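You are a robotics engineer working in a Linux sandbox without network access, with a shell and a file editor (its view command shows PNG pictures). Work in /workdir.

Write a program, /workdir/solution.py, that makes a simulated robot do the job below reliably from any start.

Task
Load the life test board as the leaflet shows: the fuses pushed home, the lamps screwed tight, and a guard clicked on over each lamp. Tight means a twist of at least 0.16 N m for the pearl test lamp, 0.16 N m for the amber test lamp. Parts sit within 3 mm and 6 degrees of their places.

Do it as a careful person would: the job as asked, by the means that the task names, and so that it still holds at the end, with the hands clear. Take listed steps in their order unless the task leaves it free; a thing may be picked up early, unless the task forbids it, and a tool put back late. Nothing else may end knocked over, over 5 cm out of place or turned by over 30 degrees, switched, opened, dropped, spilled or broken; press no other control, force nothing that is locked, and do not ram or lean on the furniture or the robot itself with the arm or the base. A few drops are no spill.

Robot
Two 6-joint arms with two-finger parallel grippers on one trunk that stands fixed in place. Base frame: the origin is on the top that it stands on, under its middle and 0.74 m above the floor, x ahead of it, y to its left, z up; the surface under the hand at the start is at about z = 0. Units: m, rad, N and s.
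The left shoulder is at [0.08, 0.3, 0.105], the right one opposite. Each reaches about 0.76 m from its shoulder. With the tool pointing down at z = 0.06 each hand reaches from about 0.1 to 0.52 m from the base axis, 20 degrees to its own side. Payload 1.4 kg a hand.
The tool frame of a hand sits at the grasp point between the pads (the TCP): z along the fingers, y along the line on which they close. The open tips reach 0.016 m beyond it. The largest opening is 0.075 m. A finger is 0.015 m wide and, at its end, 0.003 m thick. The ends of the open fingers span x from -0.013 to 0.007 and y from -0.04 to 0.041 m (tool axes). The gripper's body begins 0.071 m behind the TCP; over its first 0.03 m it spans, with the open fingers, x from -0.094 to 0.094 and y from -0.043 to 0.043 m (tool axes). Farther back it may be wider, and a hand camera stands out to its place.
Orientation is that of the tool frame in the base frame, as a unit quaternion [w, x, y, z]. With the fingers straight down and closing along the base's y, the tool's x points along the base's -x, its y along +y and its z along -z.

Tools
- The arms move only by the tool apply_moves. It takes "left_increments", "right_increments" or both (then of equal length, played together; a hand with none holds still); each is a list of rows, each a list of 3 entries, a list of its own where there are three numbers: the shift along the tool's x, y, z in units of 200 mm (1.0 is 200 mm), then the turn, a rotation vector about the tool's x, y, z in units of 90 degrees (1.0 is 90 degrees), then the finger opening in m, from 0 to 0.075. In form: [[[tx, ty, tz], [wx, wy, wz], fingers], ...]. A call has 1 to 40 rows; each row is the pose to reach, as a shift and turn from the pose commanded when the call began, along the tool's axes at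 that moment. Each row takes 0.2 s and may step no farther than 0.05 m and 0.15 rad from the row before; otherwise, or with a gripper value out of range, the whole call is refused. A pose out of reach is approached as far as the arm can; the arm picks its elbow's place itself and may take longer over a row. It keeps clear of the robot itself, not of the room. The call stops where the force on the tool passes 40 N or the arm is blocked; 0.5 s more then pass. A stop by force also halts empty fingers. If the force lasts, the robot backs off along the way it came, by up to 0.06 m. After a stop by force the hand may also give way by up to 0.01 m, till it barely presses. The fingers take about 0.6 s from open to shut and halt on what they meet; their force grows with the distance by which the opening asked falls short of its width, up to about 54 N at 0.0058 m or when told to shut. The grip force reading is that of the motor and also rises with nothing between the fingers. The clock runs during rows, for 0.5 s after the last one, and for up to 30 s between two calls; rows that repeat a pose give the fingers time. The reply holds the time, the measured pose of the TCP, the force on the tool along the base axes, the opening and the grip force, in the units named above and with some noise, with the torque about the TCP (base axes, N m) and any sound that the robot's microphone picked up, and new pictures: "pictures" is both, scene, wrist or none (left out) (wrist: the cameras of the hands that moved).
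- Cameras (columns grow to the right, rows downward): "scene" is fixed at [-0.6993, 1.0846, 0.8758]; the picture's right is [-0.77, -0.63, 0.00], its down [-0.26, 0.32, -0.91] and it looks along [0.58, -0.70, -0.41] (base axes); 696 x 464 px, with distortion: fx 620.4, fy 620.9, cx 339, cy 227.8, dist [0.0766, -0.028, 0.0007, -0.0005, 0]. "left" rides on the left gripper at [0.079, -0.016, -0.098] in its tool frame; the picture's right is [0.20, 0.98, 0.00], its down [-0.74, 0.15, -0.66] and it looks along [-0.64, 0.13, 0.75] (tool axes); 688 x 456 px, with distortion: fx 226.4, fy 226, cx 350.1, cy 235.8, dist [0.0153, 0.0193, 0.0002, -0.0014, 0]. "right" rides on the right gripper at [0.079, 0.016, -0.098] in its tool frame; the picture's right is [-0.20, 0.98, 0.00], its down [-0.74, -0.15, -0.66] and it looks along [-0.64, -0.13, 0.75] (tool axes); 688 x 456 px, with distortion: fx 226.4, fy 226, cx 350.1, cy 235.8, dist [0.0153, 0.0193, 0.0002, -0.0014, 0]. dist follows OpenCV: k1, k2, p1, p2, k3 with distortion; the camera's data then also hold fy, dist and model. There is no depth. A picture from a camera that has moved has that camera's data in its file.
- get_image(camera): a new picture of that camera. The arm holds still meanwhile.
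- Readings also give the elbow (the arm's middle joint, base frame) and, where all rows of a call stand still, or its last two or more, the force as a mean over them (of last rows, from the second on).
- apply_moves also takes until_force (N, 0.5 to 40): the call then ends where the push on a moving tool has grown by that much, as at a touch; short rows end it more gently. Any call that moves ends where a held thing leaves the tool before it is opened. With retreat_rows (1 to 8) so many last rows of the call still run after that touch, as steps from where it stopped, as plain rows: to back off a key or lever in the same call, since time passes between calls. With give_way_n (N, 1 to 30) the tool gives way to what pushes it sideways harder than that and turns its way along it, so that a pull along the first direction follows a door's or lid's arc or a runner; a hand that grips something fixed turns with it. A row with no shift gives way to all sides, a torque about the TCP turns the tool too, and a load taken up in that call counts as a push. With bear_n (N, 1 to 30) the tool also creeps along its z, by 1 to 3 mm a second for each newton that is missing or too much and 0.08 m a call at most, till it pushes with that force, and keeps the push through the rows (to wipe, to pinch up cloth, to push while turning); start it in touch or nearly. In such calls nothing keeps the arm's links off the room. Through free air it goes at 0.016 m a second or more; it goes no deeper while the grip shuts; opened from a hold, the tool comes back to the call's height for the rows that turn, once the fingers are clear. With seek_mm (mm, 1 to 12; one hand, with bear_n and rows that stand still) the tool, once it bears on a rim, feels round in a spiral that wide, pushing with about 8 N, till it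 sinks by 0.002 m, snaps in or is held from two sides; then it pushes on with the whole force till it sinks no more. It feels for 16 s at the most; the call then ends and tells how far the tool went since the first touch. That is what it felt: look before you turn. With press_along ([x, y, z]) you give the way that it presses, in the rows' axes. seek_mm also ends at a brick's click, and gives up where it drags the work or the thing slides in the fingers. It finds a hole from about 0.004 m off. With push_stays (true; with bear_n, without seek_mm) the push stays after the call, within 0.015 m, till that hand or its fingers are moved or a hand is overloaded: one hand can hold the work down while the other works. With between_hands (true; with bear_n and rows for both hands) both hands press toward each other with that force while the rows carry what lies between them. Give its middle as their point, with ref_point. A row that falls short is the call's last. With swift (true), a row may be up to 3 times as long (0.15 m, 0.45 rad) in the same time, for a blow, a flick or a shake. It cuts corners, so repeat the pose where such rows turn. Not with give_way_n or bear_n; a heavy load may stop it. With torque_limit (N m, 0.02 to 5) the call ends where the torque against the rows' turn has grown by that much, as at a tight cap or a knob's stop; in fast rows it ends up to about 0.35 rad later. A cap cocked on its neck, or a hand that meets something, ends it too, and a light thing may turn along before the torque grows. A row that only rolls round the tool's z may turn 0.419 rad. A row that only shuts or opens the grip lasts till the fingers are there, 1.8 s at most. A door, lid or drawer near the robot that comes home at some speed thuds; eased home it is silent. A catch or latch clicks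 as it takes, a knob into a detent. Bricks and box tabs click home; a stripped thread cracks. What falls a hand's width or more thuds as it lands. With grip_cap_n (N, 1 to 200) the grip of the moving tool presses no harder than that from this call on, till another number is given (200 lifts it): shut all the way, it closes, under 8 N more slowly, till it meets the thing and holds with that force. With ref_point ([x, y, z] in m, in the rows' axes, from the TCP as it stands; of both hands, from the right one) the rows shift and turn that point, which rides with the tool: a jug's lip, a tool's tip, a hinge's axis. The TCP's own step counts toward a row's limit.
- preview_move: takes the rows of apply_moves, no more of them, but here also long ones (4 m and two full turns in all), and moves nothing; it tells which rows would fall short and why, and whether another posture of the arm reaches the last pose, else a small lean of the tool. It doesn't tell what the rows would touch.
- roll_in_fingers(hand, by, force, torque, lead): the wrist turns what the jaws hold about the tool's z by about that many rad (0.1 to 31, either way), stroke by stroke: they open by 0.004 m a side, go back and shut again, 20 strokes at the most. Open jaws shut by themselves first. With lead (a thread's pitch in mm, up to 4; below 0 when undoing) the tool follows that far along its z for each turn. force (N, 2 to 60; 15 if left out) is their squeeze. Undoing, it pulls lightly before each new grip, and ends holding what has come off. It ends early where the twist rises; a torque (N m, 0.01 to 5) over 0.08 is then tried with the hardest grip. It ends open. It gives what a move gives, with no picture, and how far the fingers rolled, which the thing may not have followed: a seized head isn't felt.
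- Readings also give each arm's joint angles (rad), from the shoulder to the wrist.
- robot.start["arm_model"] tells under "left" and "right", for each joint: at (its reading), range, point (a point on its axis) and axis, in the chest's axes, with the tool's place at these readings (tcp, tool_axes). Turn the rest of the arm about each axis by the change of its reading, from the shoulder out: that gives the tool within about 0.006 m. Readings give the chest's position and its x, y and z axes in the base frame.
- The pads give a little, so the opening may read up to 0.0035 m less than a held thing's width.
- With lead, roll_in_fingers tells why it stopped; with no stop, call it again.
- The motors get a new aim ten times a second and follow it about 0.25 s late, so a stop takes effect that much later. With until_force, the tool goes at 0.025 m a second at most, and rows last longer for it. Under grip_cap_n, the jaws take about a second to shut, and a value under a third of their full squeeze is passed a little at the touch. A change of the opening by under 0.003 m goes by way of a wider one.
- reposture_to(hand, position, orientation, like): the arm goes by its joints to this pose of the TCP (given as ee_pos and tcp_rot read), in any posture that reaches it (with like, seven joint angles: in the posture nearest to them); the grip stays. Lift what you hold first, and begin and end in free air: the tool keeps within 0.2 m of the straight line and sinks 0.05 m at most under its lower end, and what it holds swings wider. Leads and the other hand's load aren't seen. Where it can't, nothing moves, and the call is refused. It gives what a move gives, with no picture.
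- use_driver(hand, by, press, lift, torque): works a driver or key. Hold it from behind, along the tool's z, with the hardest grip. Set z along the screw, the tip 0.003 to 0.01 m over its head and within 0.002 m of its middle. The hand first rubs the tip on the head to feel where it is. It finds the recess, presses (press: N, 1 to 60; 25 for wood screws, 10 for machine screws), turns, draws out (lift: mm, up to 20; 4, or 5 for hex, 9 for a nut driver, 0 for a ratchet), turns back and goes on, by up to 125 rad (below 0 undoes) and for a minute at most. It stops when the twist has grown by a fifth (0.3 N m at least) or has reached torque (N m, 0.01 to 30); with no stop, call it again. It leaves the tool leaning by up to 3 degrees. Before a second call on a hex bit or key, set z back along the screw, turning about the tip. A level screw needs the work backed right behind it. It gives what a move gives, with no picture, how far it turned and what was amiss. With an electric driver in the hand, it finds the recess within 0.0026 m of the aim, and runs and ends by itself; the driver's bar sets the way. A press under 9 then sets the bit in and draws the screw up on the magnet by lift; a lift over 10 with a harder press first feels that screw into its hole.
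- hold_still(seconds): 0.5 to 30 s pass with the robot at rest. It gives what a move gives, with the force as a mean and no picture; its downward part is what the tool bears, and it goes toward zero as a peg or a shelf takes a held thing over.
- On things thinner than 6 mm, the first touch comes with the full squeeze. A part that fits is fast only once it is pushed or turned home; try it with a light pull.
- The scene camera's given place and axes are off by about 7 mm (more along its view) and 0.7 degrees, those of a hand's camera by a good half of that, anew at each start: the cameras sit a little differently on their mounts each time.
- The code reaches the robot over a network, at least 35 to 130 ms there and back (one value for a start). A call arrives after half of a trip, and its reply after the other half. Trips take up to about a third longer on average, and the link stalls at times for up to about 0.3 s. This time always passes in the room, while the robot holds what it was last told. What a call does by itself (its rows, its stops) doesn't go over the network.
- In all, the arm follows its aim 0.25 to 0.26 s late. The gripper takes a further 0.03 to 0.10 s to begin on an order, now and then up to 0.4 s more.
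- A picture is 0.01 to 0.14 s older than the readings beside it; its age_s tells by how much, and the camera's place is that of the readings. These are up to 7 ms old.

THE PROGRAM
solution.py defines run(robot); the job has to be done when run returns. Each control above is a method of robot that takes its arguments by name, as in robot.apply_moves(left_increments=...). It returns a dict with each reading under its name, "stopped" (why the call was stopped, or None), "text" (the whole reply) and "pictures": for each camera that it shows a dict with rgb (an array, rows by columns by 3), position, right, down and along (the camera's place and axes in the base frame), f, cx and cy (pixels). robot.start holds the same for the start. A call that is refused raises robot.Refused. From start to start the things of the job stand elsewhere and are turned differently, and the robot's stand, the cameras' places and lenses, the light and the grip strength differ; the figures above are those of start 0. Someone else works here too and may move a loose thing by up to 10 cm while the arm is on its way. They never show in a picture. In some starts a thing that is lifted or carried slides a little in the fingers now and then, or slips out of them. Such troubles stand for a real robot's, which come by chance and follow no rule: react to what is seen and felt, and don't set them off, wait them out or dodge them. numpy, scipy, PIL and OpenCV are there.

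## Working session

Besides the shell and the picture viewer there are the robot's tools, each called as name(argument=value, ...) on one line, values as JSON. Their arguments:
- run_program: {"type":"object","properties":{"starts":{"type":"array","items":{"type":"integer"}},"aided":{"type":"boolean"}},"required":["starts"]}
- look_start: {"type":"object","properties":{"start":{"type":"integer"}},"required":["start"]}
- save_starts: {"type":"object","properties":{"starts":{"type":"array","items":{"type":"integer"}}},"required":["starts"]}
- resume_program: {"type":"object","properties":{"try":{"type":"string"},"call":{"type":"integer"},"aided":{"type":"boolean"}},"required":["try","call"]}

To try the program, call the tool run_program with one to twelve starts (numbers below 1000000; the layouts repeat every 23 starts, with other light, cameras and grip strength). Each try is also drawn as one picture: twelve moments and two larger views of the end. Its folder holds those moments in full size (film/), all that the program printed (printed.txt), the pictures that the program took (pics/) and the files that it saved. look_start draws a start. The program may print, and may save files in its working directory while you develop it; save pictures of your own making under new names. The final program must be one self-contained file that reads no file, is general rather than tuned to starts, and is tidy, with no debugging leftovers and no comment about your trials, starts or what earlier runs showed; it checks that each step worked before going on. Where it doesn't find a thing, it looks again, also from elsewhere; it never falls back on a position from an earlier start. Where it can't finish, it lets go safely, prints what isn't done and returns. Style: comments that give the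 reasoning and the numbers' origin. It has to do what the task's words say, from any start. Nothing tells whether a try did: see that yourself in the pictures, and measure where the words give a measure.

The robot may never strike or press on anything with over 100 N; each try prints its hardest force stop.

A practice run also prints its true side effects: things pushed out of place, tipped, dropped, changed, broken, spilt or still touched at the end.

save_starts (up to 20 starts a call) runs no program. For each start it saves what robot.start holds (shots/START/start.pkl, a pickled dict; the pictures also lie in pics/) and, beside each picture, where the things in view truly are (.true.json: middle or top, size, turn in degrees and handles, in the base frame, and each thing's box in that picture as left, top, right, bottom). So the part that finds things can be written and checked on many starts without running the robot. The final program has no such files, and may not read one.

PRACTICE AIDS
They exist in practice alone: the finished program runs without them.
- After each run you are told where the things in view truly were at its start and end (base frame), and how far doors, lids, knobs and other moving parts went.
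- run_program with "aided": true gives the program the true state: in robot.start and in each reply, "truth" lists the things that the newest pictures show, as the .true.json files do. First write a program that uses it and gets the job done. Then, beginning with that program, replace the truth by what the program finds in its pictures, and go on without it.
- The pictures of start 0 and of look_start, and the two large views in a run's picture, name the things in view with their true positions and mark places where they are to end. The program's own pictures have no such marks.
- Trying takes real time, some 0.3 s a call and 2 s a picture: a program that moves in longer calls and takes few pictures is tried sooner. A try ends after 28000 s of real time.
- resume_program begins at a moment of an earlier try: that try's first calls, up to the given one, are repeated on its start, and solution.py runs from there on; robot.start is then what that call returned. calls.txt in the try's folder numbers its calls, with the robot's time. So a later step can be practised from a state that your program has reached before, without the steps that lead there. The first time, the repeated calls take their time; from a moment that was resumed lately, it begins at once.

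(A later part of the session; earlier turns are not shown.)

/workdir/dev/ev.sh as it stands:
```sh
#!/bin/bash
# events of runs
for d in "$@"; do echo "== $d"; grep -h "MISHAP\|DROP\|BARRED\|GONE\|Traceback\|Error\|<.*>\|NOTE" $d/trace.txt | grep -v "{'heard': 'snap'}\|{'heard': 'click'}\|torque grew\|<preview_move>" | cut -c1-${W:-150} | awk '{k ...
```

run_program(starts=[0,4,7,10,13,16,17,2,3,6,11,15], aided=true)

```text
start 0: the program ran to its end; ended at 1285 s after 743 calls; force stops 0; side effects: none; picture: runs/018_start0/film.png
truly, at the start (base frame, m): red fuse middle [0.187, -0.103, 0.023], turned -86.0 degrees; blue fuse middle [0.193, -0.199, 0.023], turned -86.0 degrees; red fuse middle [0.19, -0.151, 0.023], turned -86.0 degrees; red fuse middle [0.197, -0.247, 0.023], turned -86.0 degrees; blue fuse middle [0.184, -0.056, 0.023], turned -86.0 degrees; pearl test lamp middle [0.395, -0.558, 0.049], turned -78.0 degrees; amber test lamp middle [0.306, -0.499, 0.049], turned -78.0 degrees; pearl test lamp middle [0.461, -0.505, 0.049], turned -78.0 degrees; pearl test lamp middle [0.322, -0.573, 0.049], turned -78.0 degrees; amber test lamp middle [0.379, -0.483, 0.049], turned -78.0 degrees; wire guard middle [0.113, 0.084, 0.057], turned -99.0 degrees; wire guard middle [0.208, 0.101, 0.057], turned -67.0 degrees; wire guard middle [0.298, 0.085, 0.057], turned -107.0 degrees; wire guard middle [0.414, 0.091, 0.057], turned -108.0 degrees; small parts crate middle [0.62, 0.28, 0.045], turned -91.0 degrees; lamp holding block middle [0.387, -0.521, 0.012], turned -78.0 degrees
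truly, at the end (base frame, m): red fuse middle [0.264, -0.2, 0.042], turned -90.0 degrees; blue fuse middle [0.264, -0.36, 0.042], turned -90.0 degrees; red fuse middle [0.264, -0.04, 0.042], turned -90.0 degrees; red fuse middle [0.264, -0.28, 0.042], turned -90.0 degrees; blue fuse middle [0.264, -0.12, 0.042], turned -90.0 degrees; pearl test lamp middle [0.324, -0.2, 0.067], turned 162.0 degrees; amber test lamp middle [0.324, -0.36, 0.067], turned 130.0 degrees; pearl test lamp middle [0.324, -0.28, 0.067], turned 131.0 degrees; pearl test lamp middle [0.324, -0.04, 0.067], turned 176.0 degrees; amber test lamp middle [0.324, -0.12, 0.067], turned 161.0 degrees; wire guard middle [0.324, -0.36, 0.079], turned 171.0 degrees; wire guard middle [0.324, -0.28, 0.079], turned -128.0 degrees; wire guard middle [0.324, -0.04, 0.079], turned -134.0 degrees; wire guard middle [0.324, -0.2, 0.079], turned -153.0 degrees; wire guard middle [0.324, -0.12, 0.079], turned -125.0 degrees; lamp holding block middle [0.387, -0.521, 0.012], turned -78.0 degrees
The board is loaded.

start 4: the program ran to its end; ended at 1309 s after 712 calls; force stops 0; side effects: none; picture: runs/018_start4/film.png
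truly, at the start (base frame, m): red fuse middle [0.157, 0.078, 0.023], turned -87.0 degrees; blue fuse middle [0.162, -0.018, 0.023], turned -87.0 degrees; red fuse middle [0.159, 0.03, 0.023], turned -87.0 degrees; red fuse middle [0.165, -0.066, 0.023], turned -87.0 degrees; blue fuse middle [0.154, 0.126, 0.023], turned -87.0 degrees; pearl test lamp middle [0.434, -0.256, 0.049], turned -70.0 degrees; amber test lamp middle [0.338, -0.21, 0.049], turned -70.0 degrees; pearl test lamp middle [0.492, -0.195, 0.049], turned -70.0 degrees; pearl test lamp middle [0.363, -0.281, 0.049], turned -70.0 degrees; amber test lamp middle [0.408, -0.184, 0.049], turned -70.0 degrees; wire guard middle [0.108, 0.461, 0.057], turned -110.0 degrees; wire guard middle [0.171, 0.277, 0.057], turned -63.0 degrees; wire guard middle [0.234, 0.461, 0.057], turned -102.0 degrees; wire guard middle [0.293, 0.372, 0.057], turned -68.0 degrees; wire guard middle [0.386, 0.412, 0.057], turned -111.0 degrees; lamp holding block middle [0.421, -0.22, 0.012], turned -70.0 degrees
truly, at the end (base frame, m): red fuse middle [0.264, 0.26, 0.042], turned -90.0 degrees; blue fuse middle [0.264, -0.06, 0.042], turned -90.0 degrees; red fuse middle [0.264, 0.1, 0.042], turned -90.0 degrees; red fuse middle [0.264, 0.02, 0.042], turned -90.0 degrees; blue fuse middle [0.264, 0.18, 0.042], turned -90.0 degrees; pearl test lamp middle [0.324, 0.02, 0.067], turned 149.0 degrees; amber test lamp middle [0.324, 0.18, 0.067], turned 151.0 degrees; pearl test lamp middle [0.324, 0.1, 0.067], turned 114.0 degrees; pearl test lamp middle [0.324, 0.26, 0.067], turned -168.0 degrees; amber test lamp middle [0.324, -0.06, 0.067], turned 135.0 degrees; wire guard middle [0.324, 0.1, 0.079], turned 111.0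 degrees; wire guard middle [0.324, 0.26, 0.079], turned -112.0 degrees; wire guard middle [0.324, 0.02, 0.079], turned 164.0 degrees; wire guard middle [0.324, -0.06, 0.079], turned -147.0 degrees; wire guard middle [0.324, 0.18, 0.079], turned -161.0 degrees
The board is loaded.

start 7: the program ran to its end; ended at 1378 s after 779 calls; force stops 0; side effects: none; picture: runs/018_start7/film.png
truly, at the start (base frame, m): red fuse middle [0.154, 0.121, 0.023], turned -109.0 degrees; blue fuse middle [0.123, 0.03, 0.023], turned -109.0 degrees; red fuse middle [0.138, 0.076, 0.023], turned -109.0 degrees; red fuse middle [0.107, -0.015, 0.023], turned -109.0 degrees; blue fuse middle [0.17, 0.167, 0.023], turned -109.0 degrees; pearl test lamp middle [0.441, -0.265, 0.049], turned -71.0 degrees; amber test lamp middle [0.345, -0.219, 0.049], turned -71.0 degrees; pearl test lamp middle [0.499, -0.205, 0.049], turned -71.0 degrees; pearl test lamp middle [0.371, -0.29, 0.049], turned -71.0 degrees; amber test lamp middle [0.416, -0.194, 0.049], turned -71.0 degrees; wire guard middle [0.189, 0.305, 0.057], turned -103.0 degrees; wire guard middle [0.244, 0.479, 0.057], turned -84.0 degrees; wire guard middle [0.272, 0.36, 0.057], turned -95.0 degrees; wire guard middle [0.361, 0.438, 0.057], turned -83.0 degrees; lamp holding block middle [0.429, -0.23, 0.012], turned -71.0 degrees; leaflet middle [0.541, 0.184, 0.133], turned -91.0 degrees
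truly, at the end (base frame, m): red fuse middle [0.264, 0.26, 0.042], turned -90.0 degrees; blue fuse middle [0.264, -0.06, 0.042], turned -90.0 degrees; red fuse middle [0.264, 0.02, 0.042], turned -90.0 degrees; red fuse middle [0.264, 0.1, 0.042], turned -90.0 degrees; blue fuse middle [0.264, 0.18, 0.042], turned -90.0 degrees; pearl test lamp middle [0.324, 0.1, 0.067], turned 154.0 degrees; amber test lamp middle [0.324, 0.18, 0.067], turned 156.0 degrees; pearl test lamp middle [0.324, 0.02, 0.067], turned 140.0 degrees; pearl test lamp middle [0.324, 0.26, 0.067], turned -177.0 degrees; amber test lamp middle [0.324, -0.06, 0.067], turned 139.0 degrees; wire guard middle [0.324, 0.02, 0.079], turned 178.0 degrees; wire guard middle [0.324, 0.26, 0.079], turned -59.0 degrees; wire guard middle [0.324, -0.06, 0.079], turned -176.0 degrees; wire guard middle [0.324, 0.1, 0.079], turned -140.0 degrees; wire guard middle [0.324, 0.18, 0.079], turned -142.0 degrees
The board is loaded.

start 10: the program ran to its end; ended at 1169 s after 683 calls; force stops 0; side effects: none; picture: runs/018_start10/film.png
truly, at the start (base frame, m): red fuse middle [0.175, -0.081, 0.023], turned -104.0 degrees; blue fuse middle [0.152, -0.174, 0.023], turned -104.0 degrees; red fuse middle [0.164, -0.127, 0.023], turned -104.0 degrees; blue fuse middle [0.187, -0.034, 0.023], turned -104.0 degrees; pearl test lamp middle [0.392, -0.552, 0.049], turned -91.0 degrees; amber test lamp middle [0.319, -0.475, 0.049], turned -91.0 degrees; pearl test lamp middle [0.468, -0.515, 0.049], turned -91.0 degrees; pearl test lamp middle [0.317, -0.551, 0.049], turned -91.0 degrees; amber test lamp middle [0.394, -0.476, 0.049], turned -91.0 degrees; wire guard middle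 [0.172, 0.189, 0.057], turned -93.0 degrees; wire guard middle [0.113, 0.057, 0.057], turned -61.0 degrees; wire guard middle [0.208, 0.108, 0.057], turned -88.0 degrees; wire guard middle [0.306, 0.089, 0.057], turned -79.0 degrees; wire guard middle [0.447, 0.119, 0.057], turned -73.0 degrees; small parts crate middle [0.62, 0.28, 0.045], turned -91.0 degrees; lamp holding block middle [0.393, -0.514, 0.012], turned -91.0 degrees
truly, at the end (base frame, m): red fuse middle [0.264, -0.28, 0.042], turned -90.0 degrees; blue fuse middle [0.264, -0.36, 0.042], turned -90.0 degrees; red fuse middle [0.264, -0.2, 0.042], turned -90.0 degrees; red fuse middle [0.264, -0.04, 0.042], turned -90.0 degrees; blue fuse middle [0.264, -0.12, 0.042], turned -90.0 degrees; pearl test lamp middle [0.324, -0.2, 0.067], turned 147.0 degrees; amber test lamp middle [0.324, -0.36, 0.067], turned 101.0 degrees; pearl test lamp middle [0.324, -0.28, 0.067], turned 117.0 degrees; pearl test lamp middle [0.324, -0.04, 0.067], turned 177.0 degrees; amber test lamp middle [0.324, -0.12, 0.067], turned 161.0 degrees; wire guard middle [0.324, -0.12, 0.079], turned -141.0 degrees; wire guard middle [0.324, -0.36, 0.079], turned -154.0 degrees; wire guard middle [0.324, -0.28, 0.079], turned -165.0 degrees; wire guard middle [0.324, -0.2, 0.079], turned -124.0 degrees; wire guard middle [0.324, -0.04, 0.079], turned -90.0 degrees; lamp holding block middle [0.393, -0.514, 0.012], turned -91.0 degrees
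The board is loaded.

start 13: the program ran to its end; ended at 1343 s after 771 calls; force stops 0; side effects: none; picture: runs/018_start13/film.png
truly, at the start (base frame, m): red fuse middle [0.154, 0.073, 0.023], turned -89.0 degrees; blue fuse middle [0.156, -0.023, 0.023], turned -89.0 degrees; red fuse middle [0.155, 0.025, 0.023], turned -89.0 degrees; red fuse middle [0.157, -0.071, 0.023], turned -89.0 degrees; blue fuse middle [0.153, 0.121, 0.023], turned -89.0 degrees; pearl test lamp middle [0.385, -0.289, 0.049], turned -92.0 degrees; amber test lamp middle [0.313, -0.21, 0.049], turned -92.0 degrees; pearl test lamp middle [0.461, -0.253, 0.049], turned -92.0 degrees; pearl test lamp middle [0.31, -0.286, 0.049], turned -92.0 degrees; amber test lamp middle [0.388, -0.213, 0.049], turned -92.0 degrees; wire guard middle [0.133, 0.424, 0.057], turned -90.0 degrees; wire guard middle [0.161, 0.283, 0.057], turned -108.0 degrees; wire guard middle [0.259, 0.491, 0.057], turned -99.0 degrees; wire guard middle [0.225, 0.39, 0.057], turned -90.0 degrees; wire guard middle [0.39, 0.415, 0.057], turned -76.0 degrees; lamp holding block middle [0.386, -0.251, 0.012], turned -92.0 degrees
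truly, at the end (base frame, m): red fuse middle [0.264, 0.26, 0.042], turned -90.0 degrees; blue fuse middle [0.264, -0.06, 0.042], turned -90.0 degrees; red fuse middle [0.264, 0.1, 0.042], turned -90.0 degrees; red fuse middle [0.264, 0.02, 0.042], turned -90.0 degrees; blue fuse middle [0.264, 0.18, 0.042], turned -90.0 degrees; pearl test lamp middle [0.324, 0.1, 0.067], turned 146.0 degrees; amber test lamp middle [0.324, 0.18, 0.067], turned 132.0 degrees; pearl test lamp middle [0.324, 0.02, 0.067], turned 131.0 degrees; pearl test lamp middle [0.324, 0.26, 0.067], turned 159.0 degrees; amber test lamp middle [0.324, -0.06, 0.067], turned 100.0 degrees; wire guard middle [0.324, 0.1, 0.079], turned 133.0 degrees; wire guard middle [0.324, 0.26, 0.079], turned -50.0 degrees; wire guard middle [0.324, -0.06, 0.079], turned 154.0 degrees; wire guard middle [0.324, 0.02, 0.079], turned 164.0 degrees; wire guard middle [0.324, 0.18, 0.079], turned -123.0 degrees; lamp holding block middle [0.386, -0.251, 0.012], turned -92.0 degrees
The board is loaded.

start 16: the program ran to its end; ended at 1427 s after 821 calls; force stops 0; side effects: none; picture: runs/018_start16/film.png
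truly, at the start (base frame, m): red fuse middle [0.143, 0.164, 0.023], turned -87.0 degrees; blue fuse middle [0.148, 0.068, 0.023], turned -87.0 degrees; red fuse middle [0.145, 0.116, 0.023], turned -87.0 degrees; red fuse middle [0.151, 0.02, 0.023], turned -87.0 degrees; pearl test lamp middle [0.373, -0.286, 0.049], turned -86.0 degrees; amber test lamp middle [0.292, -0.215, 0.049], turned -86.0 degrees; pearl test lamp middle [0.445, -0.242, 0.049], turned -86.0 degrees; pearl test lamp middle [0.298, -0.291, 0.049], turned -86.0 degrees; amber test lamp middle [0.367, -0.21, 0.049], turned -86.0 degrees; wire guard middle [0.119, 0.445, 0.057], turned -109.0 degrees; wire guard middle [0.215, 0.419, 0.057], turned -121.0 degrees; wire guard middle [0.292, 0.514, 0.057], turned -102.0 degrees; wire guard middle [0.306, 0.379, 0.057], turned -98.0 degrees; wire guard middle [0.397, 0.413, 0.057], turned -106.0 degrees; lamp holding block middle [0.37, -0.248, 0.012], turned -86.0 degrees; small parts crate middle [0.62, 0.58, 0.045], turned -91.0 degrees
truly, at the end (base frame, m): red fuse middle [0.264, 0.1, 0.042], turned -90.0 degrees; blue fuse middle [0.264, -0.06, 0.042], turned -90.0 degrees; red fuse middle [0.264, 0.26, 0.042], turned -90.0 degrees; red fuse middle [0.264, 0.02, 0.042], turned -90.0 degrees; blue fuse middle [0.264, 0.18, 0.042], turned -90.0 degrees; pearl test lamp middle [0.324, 0.1, 0.067], turned 150.0 degrees; amber test lamp middle [0.324, 0.18, 0.067], turned 149.0 degrees; pearl test lamp middle [0.324, 0.02, 0.067], turned 135.0 degrees; pearl test lamp middle [0.324, 0.26, 0.067], turned 159.0 degrees; amber test lamp middle [0.324, -0.06, 0.067], turned 118.0 degrees; wire guard middle [0.324, 0.18, 0.079], turned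 -173.0 degrees; wire guard middle [0.324, 0.02, 0.079], turned 158.0 degrees; wire guard middle [0.324, 0.1, 0.079], turned 178.0 degrees; wire guard middle [0.324, -0.06, 0.079], turned -178.0 degrees; wire guard middle [0.324, 0.26, 0.079], turned -141.0 degrees; lamp holding block middle [0.37, -0.248, 0.012], turned -86.0 degrees
Station 3: no hand can bring a red fuse to station 3.
The board is loaded.

start 17: the program ran to its end; ended at 1254 s after 687 calls; force stops 0; side effects: none; picture: runs/018_start17/film.png
truly, at the start (base frame, m): red fuse middle [0.184, -0.01, 0.023], turned -85.0 degrees; blue fuse middle [0.192, -0.106, 0.023], turned -85.0 degrees; red fuse middle [0.188, -0.058, 0.023], turned -85.0 degrees; red fuse middle [0.195, -0.154, 0.023], turned -85.0 degrees; blue fuse middle [0.18, 0.038, 0.023], turned -85.0 degrees; pearl test lamp middle [0.387, -0.349, 0.049], turned -75.0 degrees; amber test lamp middle [0.295, -0.295, 0.049], turned -75.0 degrees; pearl test lamp middle [0.45, -0.293, 0.049], turned -75.0 degrees; pearl test lamp middle [0.315, -0.368, 0.049], turned -75.0 degrees; amber test lamp middle [0.368, -0.275, 0.049], turned -75.0 degrees; wire guard middle [0.147, 0.389, 0.057], turned -111.0 degrees; wire guard middle [0.129, 0.154, 0.057], turned -84.0 degrees; wire guard middle [0.251, 0.398, 0.057], turned -115.0 degrees; wire guard middle [0.216, 0.257, 0.057], turned -120.0 degrees; wire guard middle [0.355, 0.33, 0.057], turned -91.0 degrees; lamp holding block middle [0.378, -0.312, 0.012], turned -75.0 degrees
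truly, at the end (base frame, m): red fuse middle [0.264, 0.16, 0.042], turned -90.0 degrees; blue fuse middle [0.264, -0.16, 0.042], turned -90.0 degrees; red fuse middle [0.264, 0.0, 0.042], turned -90.0 degrees; red fuse middle [0.264, -0.08, 0.042], turned -90.0 degrees; blue fuse middle [0.171, 0.547, 0.015], turned -113.0 degrees; pearl test lamp middle [0.387, -0.349, 0.049], turned -75.0 degrees; amber test lamp middle [0.295, -0.295, 0.049], turned -75.0 degrees; pearl test lamp middle [0.45, -0.293, 0.049], turned -75.0 degrees; pearl test lamp middle [0.315, -0.368, 0.049], turned -75.0 degrees; amber test lamp middle [0.368, -0.275, 0.049], turned -75.0 degrees; wire guard middle [0.147, 0.389, 0.057], turned -111.0 degrees; wire guard middle [0.129, 0.154, 0.057], turned -84.0 degrees; wire guard middle [0.251, 0.398, 0.057], turned -115.0 degrees; wire guard middle [0.216, 0.257, 0.057], turned -120.0 degrees; wire guard middle [0.355, 0.33, 0.057], turned -91.0 degrees; lamp holding block middle [0.378, -0.312, 0.012], turned -75.0 degrees
Station 2: the left hand does not get to its place.
Station 2: the left hand does not get to its place.
Station 2: the left hand does not get to its place.
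Station 2: the blue fuse does not show where it was set.
Station 2: the blue fuse did not go in.
Station 2: the blue fuse does not show where it was set.
Station 2: the blue fuse is not between the fingers.
Station 2: the blue fuse is not between the fingers.
Station 2: the blue fuse is not between the fingers.
Station 2: the blue fuse is not where it was.
Station 2: the blue fuse is not where it was.
Station 2: the blue fuse is not between the fingers.
Station 2: the blue fuse is not where it was.
Station 2: the left hand does not get to its place.
Station 2: the blue fuse is not between the fingers.
Station 2: the blue fuse is not between the fingers.
Station 2: the blue fuse is not between the fingers.
Station 2: the blue fuse is not where it was.
Station 2: the blue fuse is not between the fingers.
Station 2: the blue fuse has moved.
Station 2: the blue fuse has moved.
Station 2: the blue fuse is not between the fingers.
Station 2: the blue fuse is not between the fingers.
Station 2: the blue fuse is not between the fingers.
Station 2: the blue fuse did not go in.
Station 2: the left hand does not get to its place.
Not done: the fuse at station 2.
Not done: the lamp at station 1.
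Not done: the lamp at station 2.
Not done: the lamp at station 3.
Not done: the lamp at station 4.
Not done: the lamp at station 5.
Not done: the guard at station 1.
Not done: the guard at station 2.
Not done: the guard at station 3.
Not done: the guard at station 4.
Not done: the guard at station 5.

start 2: the program ran to its end; ended at 1185 s after 678 calls; force stops 0; side effects: none; picture: runs/018_start2/film.png
truly, at the start (base frame, m): red fuse middle [0.189, 0.377, 0.023], turned -89.0 degrees; blue fuse middle [0.191, 0.281, 0.023], turned -89.0 degrees; red fuse middle [0.19, 0.329, 0.023], turned -89.0 degrees; red fuse middle [0.191, 0.233, 0.023], turned -89.0 degrees; blue fuse middle [0.188, 0.425, 0.023], turned -89.0 degrees; pearl test lamp middle [0.351, -0.083, 0.049], turned -84.0 degrees; amber test lamp middle [0.269, -0.016, 0.049], turned -84.0 degrees; pearl test lamp middle [0.422, -0.037, 0.049], turned -84.0 degrees; amber test lamp middle [0.343, -0.007, 0.049], turned -84.0 degrees; wire guard middle [0.098, 0.671, 0.057], turned -78.0 degrees; wire guard middle [0.144, 0.557, 0.057], turned -73.0 degrees; wire guard middle [0.252, 0.687, 0.057], turned -125.0 degrees; wire guard middle [0.227, 0.582, 0.057], turned -89.0 degrees; wire guard middle [0.421, 0.56, 0.057], turned -128.0 degrees; leaflet middle [0.582, 0.377, 0.133], turned -92.0 degrees; fuse holding strip middle [0.19, 0.329, 0.009], turned -89.0 degrees
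truly, at the end (base frame, m): red fuse middle [0.264, 0.22, 0.042], turned -90.0 degrees; blue fuse middle [0.264, 0.38, 0.042], turned -90.0 degrees; red fuse middle [0.264, 0.3, 0.042], turned -90.0 degrees; red fuse middle [0.264, 0.46, 0.042], turned -90.0 degrees; blue fuse middle [0.264, 0.14, 0.042], turned -90.0 degrees; pearl test lamp middle [0.324, 0.3, 0.067], turned 144.0 degrees; amber test lamp middle [0.324, 0.38, 0.067], turned 174.0 degrees; pearl test lamp middle [0.324, 0.22, 0.067], turned 128.0 degrees; pearl test lamp middle [0.324, 0.46, 0.067], turned 172.0 degrees; wire guard middle [0.324, 0.3, 0.079], turned -165.0 degrees; wire guard middle [0.324, 0.14, 0.079], turned -176.0 degrees; wire guard middle [0.324, 0.38, 0.079], turned -168.0 degrees; wire guard middle [0.324, 0.22, 0.079], turned -162.0 degrees; wire guard middle [0.324, 0.46, 0.079], turned -126.0 degrees; fuse holding strip middle [0.191, 0.328, 0.009], turned -89.0 degrees
The board is loaded.

start 3: the program ran to its end; ended at 1248 s after 698 calls; force stops 0; side effects: none; picture: runs/018_start3/film.png
truly, at the start (base frame, m): red fuse middle [0.15, -0.074, 0.023], turned -74.0 degrees; blue fuse middle [0.176, -0.166, 0.023], turned -74.0 degrees; red fuse middle [0.163, -0.12, 0.023], turned -74.0 degrees; red fuse middle [0.189, -0.213, 0.023], turned -74.0 degrees; blue fuse middle [0.137, -0.028, 0.023], turned -74.0 degrees; pearl test lamp middle [0.395, -0.582, 0.049], turned -56.0 degrees; amber test lamp middle [0.29, -0.562, 0.049], turned -56.0 degrees; pearl test lamp middle [0.435, -0.508, 0.049], turned -56.0 degrees; pearl test lamp middle [0.333, -0.624, 0.049], turned -56.0 degrees; amber test lamp middle [0.352,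 -0.519, 0.049], turned -56.0 degrees; wire guard middle [0.115, 0.094, 0.057], turned -82.0 degrees; wire guard middle [0.225, 0.055, 0.057], turned -89.0 degrees; wire guard middle [0.227, 0.202, 0.057], turned -65.0 degrees; wire guard middle [0.428, 0.018, 0.057], turned -94.0 degrees; wire guard middle [0.417, 0.108, 0.057], turned -81.0 degrees; small parts crate middle [0.62, 0.28, 0.045], turned -91.0 degrees
truly, at the end (base frame, m): red fuse middle [0.264, -0.04, 0.042], turned -90.0 degrees; blue fuse middle [0.264, -0.12, 0.042], turned -90.0 degrees; red fuse middle [0.264, -0.2, 0.042], turned -90.0 degrees; red fuse middle [0.264, -0.28, 0.042], turned -90.0 degrees; blue fuse middle [0.264, -0.36, 0.042], turned -90.0 degrees; pearl test lamp middle [0.324, -0.28, 0.067], turned 158.0 degrees; amber test lamp middle [0.324, -0.12, 0.067], turned -127.0 degrees; pearl test lamp middle [0.324, -0.04, 0.067], turned -154.0 degrees; pearl test lamp middle [0.324, -0.2, 0.067], turned -172.0 degrees; amber test lamp middle [0.324, -0.36, 0.067], turned 144.0 degrees; wire guard middle [0.324, -0.28, 0.079], turned -167.0 degrees; wire guard middle [0.324, -0.36, 0.079], turned -161.0 degrees; wire guard middle [0.324, -0.04, 0.079], turned -106.0 degrees; wire guard middle [0.324, -0.2, 0.079], turned -120.0 degrees; wire guard middle [0.324, -0.12, 0.079], turned -92.0 degrees; lamp holding block middle [0.373, -0.551, 0.012], turned -56.0 degrees
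The board is loaded.

start 6: the program ran to its end; ended at 3467 s after 1427 calls; force stops 0; side effects: none; picture: runs/018_start6/film.png
truly, at the start (base frame, m): red fuse middle [0.166, 0.115, 0.023], turned -91.0 degrees; blue fuse middle [0.164, 0.019, 0.023], turned -91.0 degrees; red fuse middle [0.165, 0.067, 0.023], turned -91.0 degrees; red fuse middle [0.163, -0.029, 0.023], turned -91.0 degrees; blue fuse middle [0.167, 0.163, 0.023], turned -91.0 degrees; pearl test lamp middle [0.268, -0.243, 0.049], turned -76.0 degrees; amber test lamp middle [0.177, -0.187, 0.049], turned -76.0 degrees; pearl test lamp middle [0.332, -0.188, 0.049], turned -76.0 degrees; amber test lamp middle [0.25, -0.169, 0.049], turned -76.0 degrees; wire guard middle [0.111, 0.441, 0.057], turned -65.0 degrees; wire guard middle [0.175, 0.334, 0.057], turned -78.0 degrees; wire guard middle [0.281, 0.532, 0.057], turned -68.0 degrees; wire guard middle [0.295, 0.42, 0.057], turned -111.0 degrees; wire guard middle [0.433, 0.491, 0.057], turned -108.0 degrees; lamp holding block middle [0.259, -0.206, 0.012], turned -76.0 degrees; leaflet middle [0.489, 0.21, 0.133], turned -89.0 degrees
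truly, at the end (base frame, m): red fuse middle [0.264, 0.31, 0.042], turned -90.0 degrees; blue fuse middle [0.264, -0.01, 0.042], turned -90.0 degrees; red fuse middle [0.264, 0.15, 0.042], turned -90.0 degrees; red fuse middle [0.264, 0.07, 0.042], turned -90.0 degrees; blue fuse middle [0.264, 0.23, 0.042], turned -90.0 degrees; pearl test lamp middle [0.324, 0.15, 0.067], turned 164.0 degrees; amber test lamp middle [0.324, 0.23, 0.067], turned 165.0 degrees; pearl test lamp middle [0.324, 0.31, 0.067], turned 179.0 degrees; pearl test lamp middle [0.324, 0.07, 0.076], turned -107.0 degrees; amber test lamp middle [0.324, -0.01, 0.067], turned 120.0 degrees; wire guard middle [0.111, 0.441, 0.057], turned -65.0 degrees; wire guard middle [0.175, 0.334, 0.057], turned -78.0 degrees; wire guard middle [0.33, 0.567, 0.057], turned -71.0 degrees; wire guard middle [0.295, 0.42, 0.057], turned -111.0 degrees; wire guard middle [0.433, 0.491, 0.057], turned -108.0 degrees; lamp holding block middle [0.259, -0.206, 0.012], turned -76.0 degrees
Station 4: the pearl lamp does not show where it was set.
Station 4: no hand can bring a pearl lamp to station 4.
Station 4: no hand can bring a pearl lamp to station 4.
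Station 4: no hand can bring a pearl lamp to station 4.
Station 4: no hand can bring a pearl lamp to station 4.
Station 4: no hand can bring a pearl lamp to station 4.
Station 4: no hand can bring a pearl lamp to station 4.
Station 4: no hand can bring a pearl lamp to station 4.
Station 4: no hand can bring a pearl lamp to station 4.
Station 4: no hand can bring a pearl lamp to station 4.
Station 4: no hand can bring a pearl lamp to station 4.
Station 4: no hand can bring a pearl lamp to station 4.
Station 4: no hand can bring a pearl lamp to station 4.
Station 4: no hand can bring a pearl lamp to station 4.
Station 4: no hand can bring a pearl lamp to station 4.
Station 4: no hand can bring a pearl lamp to station 4.
Station 4: no hand can bring a pearl lamp to station 4.
Station 4: no hand can bring a pearl lamp to station 4.
Station 4: no hand can bring a pearl lamp to station 4.
Station 4: no hand can bring a pearl lamp to station 4.
Not done: the lamp at station 4.
Not done: the guard at station 1.
Not done: the guard at station 2.
Not done: the guard at station 3.
Not done: the guard at station 4.
Not done: the guard at station 5.

start 11: the program ran to its end; ended at 1232 s after 716 calls; force stops 0; side effects: none; picture: runs/018_start11/film.png
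truly, at the start (base frame, m): blue fuse middle [0.151, 0.084, 0.023], turned -104.0 degrees; red fuse middle [0.139, 0.038, 0.023], turned -104.0 degrees; blue fuse middle [0.185, 0.224, 0.023], turned -104.0 degrees; pearl test lamp middle [0.264, -0.222, 0.049], turned -118.0 degrees; amber test lamp middle [0.234, -0.12, 0.049], turned -118.0 degrees; pearl test lamp middle [0.348, -0.224, 0.049], turned -118.0 degrees; pearl test lamp middle [0.198, -0.187, 0.049], turned -118.0 degrees; amber test lamp middle [0.3, -0.155, 0.049], turned -118.0 degrees; wire guard middle [0.109, 0.444, 0.057], turned -77.0 degrees; wire guard middle [0.183, 0.343, 0.057], turned -99.0 degrees; wire guard middle [0.209, 0.516, 0.057], turned -77.0 degrees; wire guard middle [0.297, 0.466, 0.057], turned -76.0 degrees; wire guard middle [0.381, 0.444, 0.057], turned -84.0 degrees; leaflet middle [0.553, 0.257, 0.133], turned -84.0 degrees; lamp holding block middle [0.282, -0.189, 0.012], turned -118.0 degrees; fuse holding strip middle [0.162, 0.131, 0.009], turned -104.0 degrees
truly, at the end (base frame, m): red fuse middle [0.264, 0.31, 0.042], turned -90.0 degrees; red fuse middle [0.264, 0.07, 0.042], turned -90.0 degrees; red fuse middle [0.264, 0.15, 0.042], turned -90.0 degrees; blue fuse middle [0.264, 0.23, 0.042], turned -90.0 degrees; pearl test lamp middle [0.324, 0.15, 0.067], turned 122.0 degrees; amber test lamp middle [0.324, 0.23, 0.067], turned 122.0 degrees; pearl test lamp middle [0.324, 0.07, 0.067], turned 108.0 degrees; pearl test lamp middle [0.324, 0.31, 0.067], turned 137.0 degrees; amber test lamp middle [0.324, -0.01, 0.067], turned 77.0 degrees; wire guard middle [0.324, 0.15, 0.079], turned -153.0 degrees; wire guard middle [0.324, 0.31, 0.079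], turned -55.0 degrees; wire guard middle [0.324, -0.01, 0.079], turned 164.0 degrees; wire guard middle [0.324, 0.07, 0.079], turned -150.0 degrees; wire guard middle [0.324, 0.23, 0.079], turned -114.0 degrees; lamp holding block middle [0.282, -0.189, 0.012], turned -118.0 degrees
The board is loaded.

start 15: the program ran to its end; ended at 1361 s after 806 calls; force stops 0; side effects: none; picture: runs/018_start15/film.png
truly, at the start (base frame, m): red fuse middle [0.162, 0.184, 0.023], turned -99.0 degrees; blue fuse middle [0.147, 0.089, 0.023], turned -99.0 degrees; red fuse middle [0.154, 0.136, 0.023], turned -99.0 degrees; red fuse middle [0.139, 0.042, 0.023], turned -99.0 degrees; blue fuse middle [0.17, 0.231, 0.023], turned -99.0 degrees; pearl test lamp middle [0.257, -0.172, 0.049], turned -101.0 degrees; amber test lamp middle [0.197, -0.084, 0.049], turned -101.0 degrees; pearl test lamp middle [0.338, -0.149, 0.049], turned -101.0 degrees; pearl test lamp middle [0.183, -0.159, 0.049], turned -101.0 degrees; amber test lamp middle [0.271, -0.098, 0.049], turned -101.0 degrees; wire guard middle [0.109, 0.471, 0.057], turned -82.0 degrees; wire guard middle [0.29, 0.504, 0.057], turned -81.0 degrees; wire guard middle [0.416, 0.522, 0.057], turned -106.0 degrees; leaflet middle [0.593, 0.324, 0.133], turned -91.0 degrees; lamp holding block middle [0.264, -0.135, 0.012], turned -101.0 degrees; fuse holding strip middle [0.154, 0.136, 0.009], turned -99.0 degrees
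truly, at the end (base frame, m): red fuse middle [0.264, 0.36, 0.042], turned -90.0 degrees; blue fuse middle [0.264, 0.04, 0.042], turned -90.0 degrees; red fuse middle [0.264, 0.2, 0.042], turned -90.0 degrees; red fuse middle [0.264, 0.12, 0.042], turned -90.0 degrees; blue fuse middle [0.264, 0.28, 0.042], turned -90.0 degrees; pearl test lamp middle [0.324, 0.12, 0.067], turned 111.0 degrees; amber test lamp middle [0.324, 0.28, 0.067], turned 142.0 degrees; pearl test lamp middle [0.324, 0.2, 0.067], turned 112.0 degrees; pearl test lamp middle [0.324, 0.36, 0.067], turned 171.0 degrees; amber test lamp middle [0.324, 0.04, 0.067], turned 66.0 degrees; wire guard middle [0.324, 0.12, 0.079], turned 173.0 degrees; wire guard middle [0.324, 0.04, 0.079], turned 178.0 degrees; wire guard middle [0.324, 0.28, 0.079], turned -174.0 degrees; wire guard middle [0.324, 0.2, 0.079], turned -154.0 degrees; wire guard middle [0.324, 0.36, 0.079], turned -120.0 degrees
Station 1: the red fuse did not go in.
Station 1: the left hand does not get to its place.
Station 5: the right hand does not get to its place.
The board is loaded.
```

```bash
cd /workdir; cp -r src tmp/src_018; N=12 dev/ev.sh runs/018_start{16,15,6,17}; grep -n "PLAN" runs/018_start17/trace.txt | head -12
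```

```text
== runs/018_start16
[111 174s]    GONE red fuse [148.9 148.3] 2.82 False
[131 200s] MISHAP no hand can bring a red fuse to station 3
[296 496s]    BARRED [ 0.2 -0.6  2.3  0.7 -0.2 -0.3]
== runs/018_start15
[83 136s] MISHAP the red fuse did not go in
[202 289s] MISHAP the left hand does not get to its place
[583 993s] MISHAP the right hand does not get to its place
== runs/018_start6
[436 758s]    BARRED [ 0.3 -0.5  2.2  1.5  0.3  1.4]
[461 796s] MISHAP the pearl lamp does not show where it was set
[484 836s]    GONE guard [286.3 541.7] 3.35 True
[506 897s] MISHAP no hand can bring a pearl lamp to station 4
   x19
== runs/018_start17
[75 130s] MISHAP the left hand does not get to its place
   x3
[153 239s] MISHAP the blue fuse does not show where it was set
[176 278s]    GONE red fuse [192.9 -57.7] 4.5 False
[176 278s]    GONE blue fuse [ 200.1 -115. ] 4.19 False
[243 410s] MISHAP the blue fuse did not go in
[302 515s] MISHAP the blue fuse does not show where it was set
[330 570s] MISHAP the blue fuse is not between the fingers
   x3
[346 589s] MISHAP the blue fuse is not where it was
   x2
[402 710s] MISHAP the blue fuse is not between the fingers
34:[26 45s] PLAN 1 left red fuse [185.9  -9.6] yaw -90 tilt 0 to 0 [258.8 163.9]  cost 13.5
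59:[52 100s] PLAN 2 left blue fuse [179.9  37.9] yaw -90 tilt 0 to 1 [262.2  84. ]  cost 9.2
181:[176 278s] PLAN 2 left blue fuse [187.    1.3] yaw 0 tilt 0 to 1 [262.2  84. ]  cost 10.6
337:[324 551s] PLAN 2 left blue fuse [201.4 101.6] yaw -90 tilt -10 to 1 [262.2  84. ]  cost 10.4
344:[331 572s] PLAN 2 left blue fuse [204.1 101.2] yaw -90 tilt 10 to 1 [262.2  84. ]  cost 11.6
351:[337 580s] PLAN 2 left blue fuse [202.2 100. ] yaw -90 tilt -10 to 1 [262.2  84. ]  cost 11.8
358:[343 588s] PLAN 2 left blue fuse [205.2 101.7] yaw -90 tilt -10 to 1 [262.2  84. ]  cost 13.3
374:[369 628s] PLAN 2 left blue fuse [198.6  86.7] yaw 0 tilt -10 to 1 [262.2  84. ]  cost 9.8
390:[396 686s] PLAN 2 left blue fuse [202.2 101.7] yaw -90 tilt 10 to 1 [262.2  84. ]  cost 13.2
397:[403 712s] PLAN 5 right blue fuse [217.6 -86.8] yaw 0 tilt 0 to 4 [ 272.6 -155.8]  cost 10.7
426:[433 758s] PLAN 3 right red fuse [217.3 -40.2] yaw 0 tilt 0 to 2 [265.7   4. ]  cost 10.0
452:[459 794s] PLAN 4 right red fuse [ 218.3 -135.6] yaw 0 tilt 0 to 3 [269.1 -75.9]  cost 6.1
```

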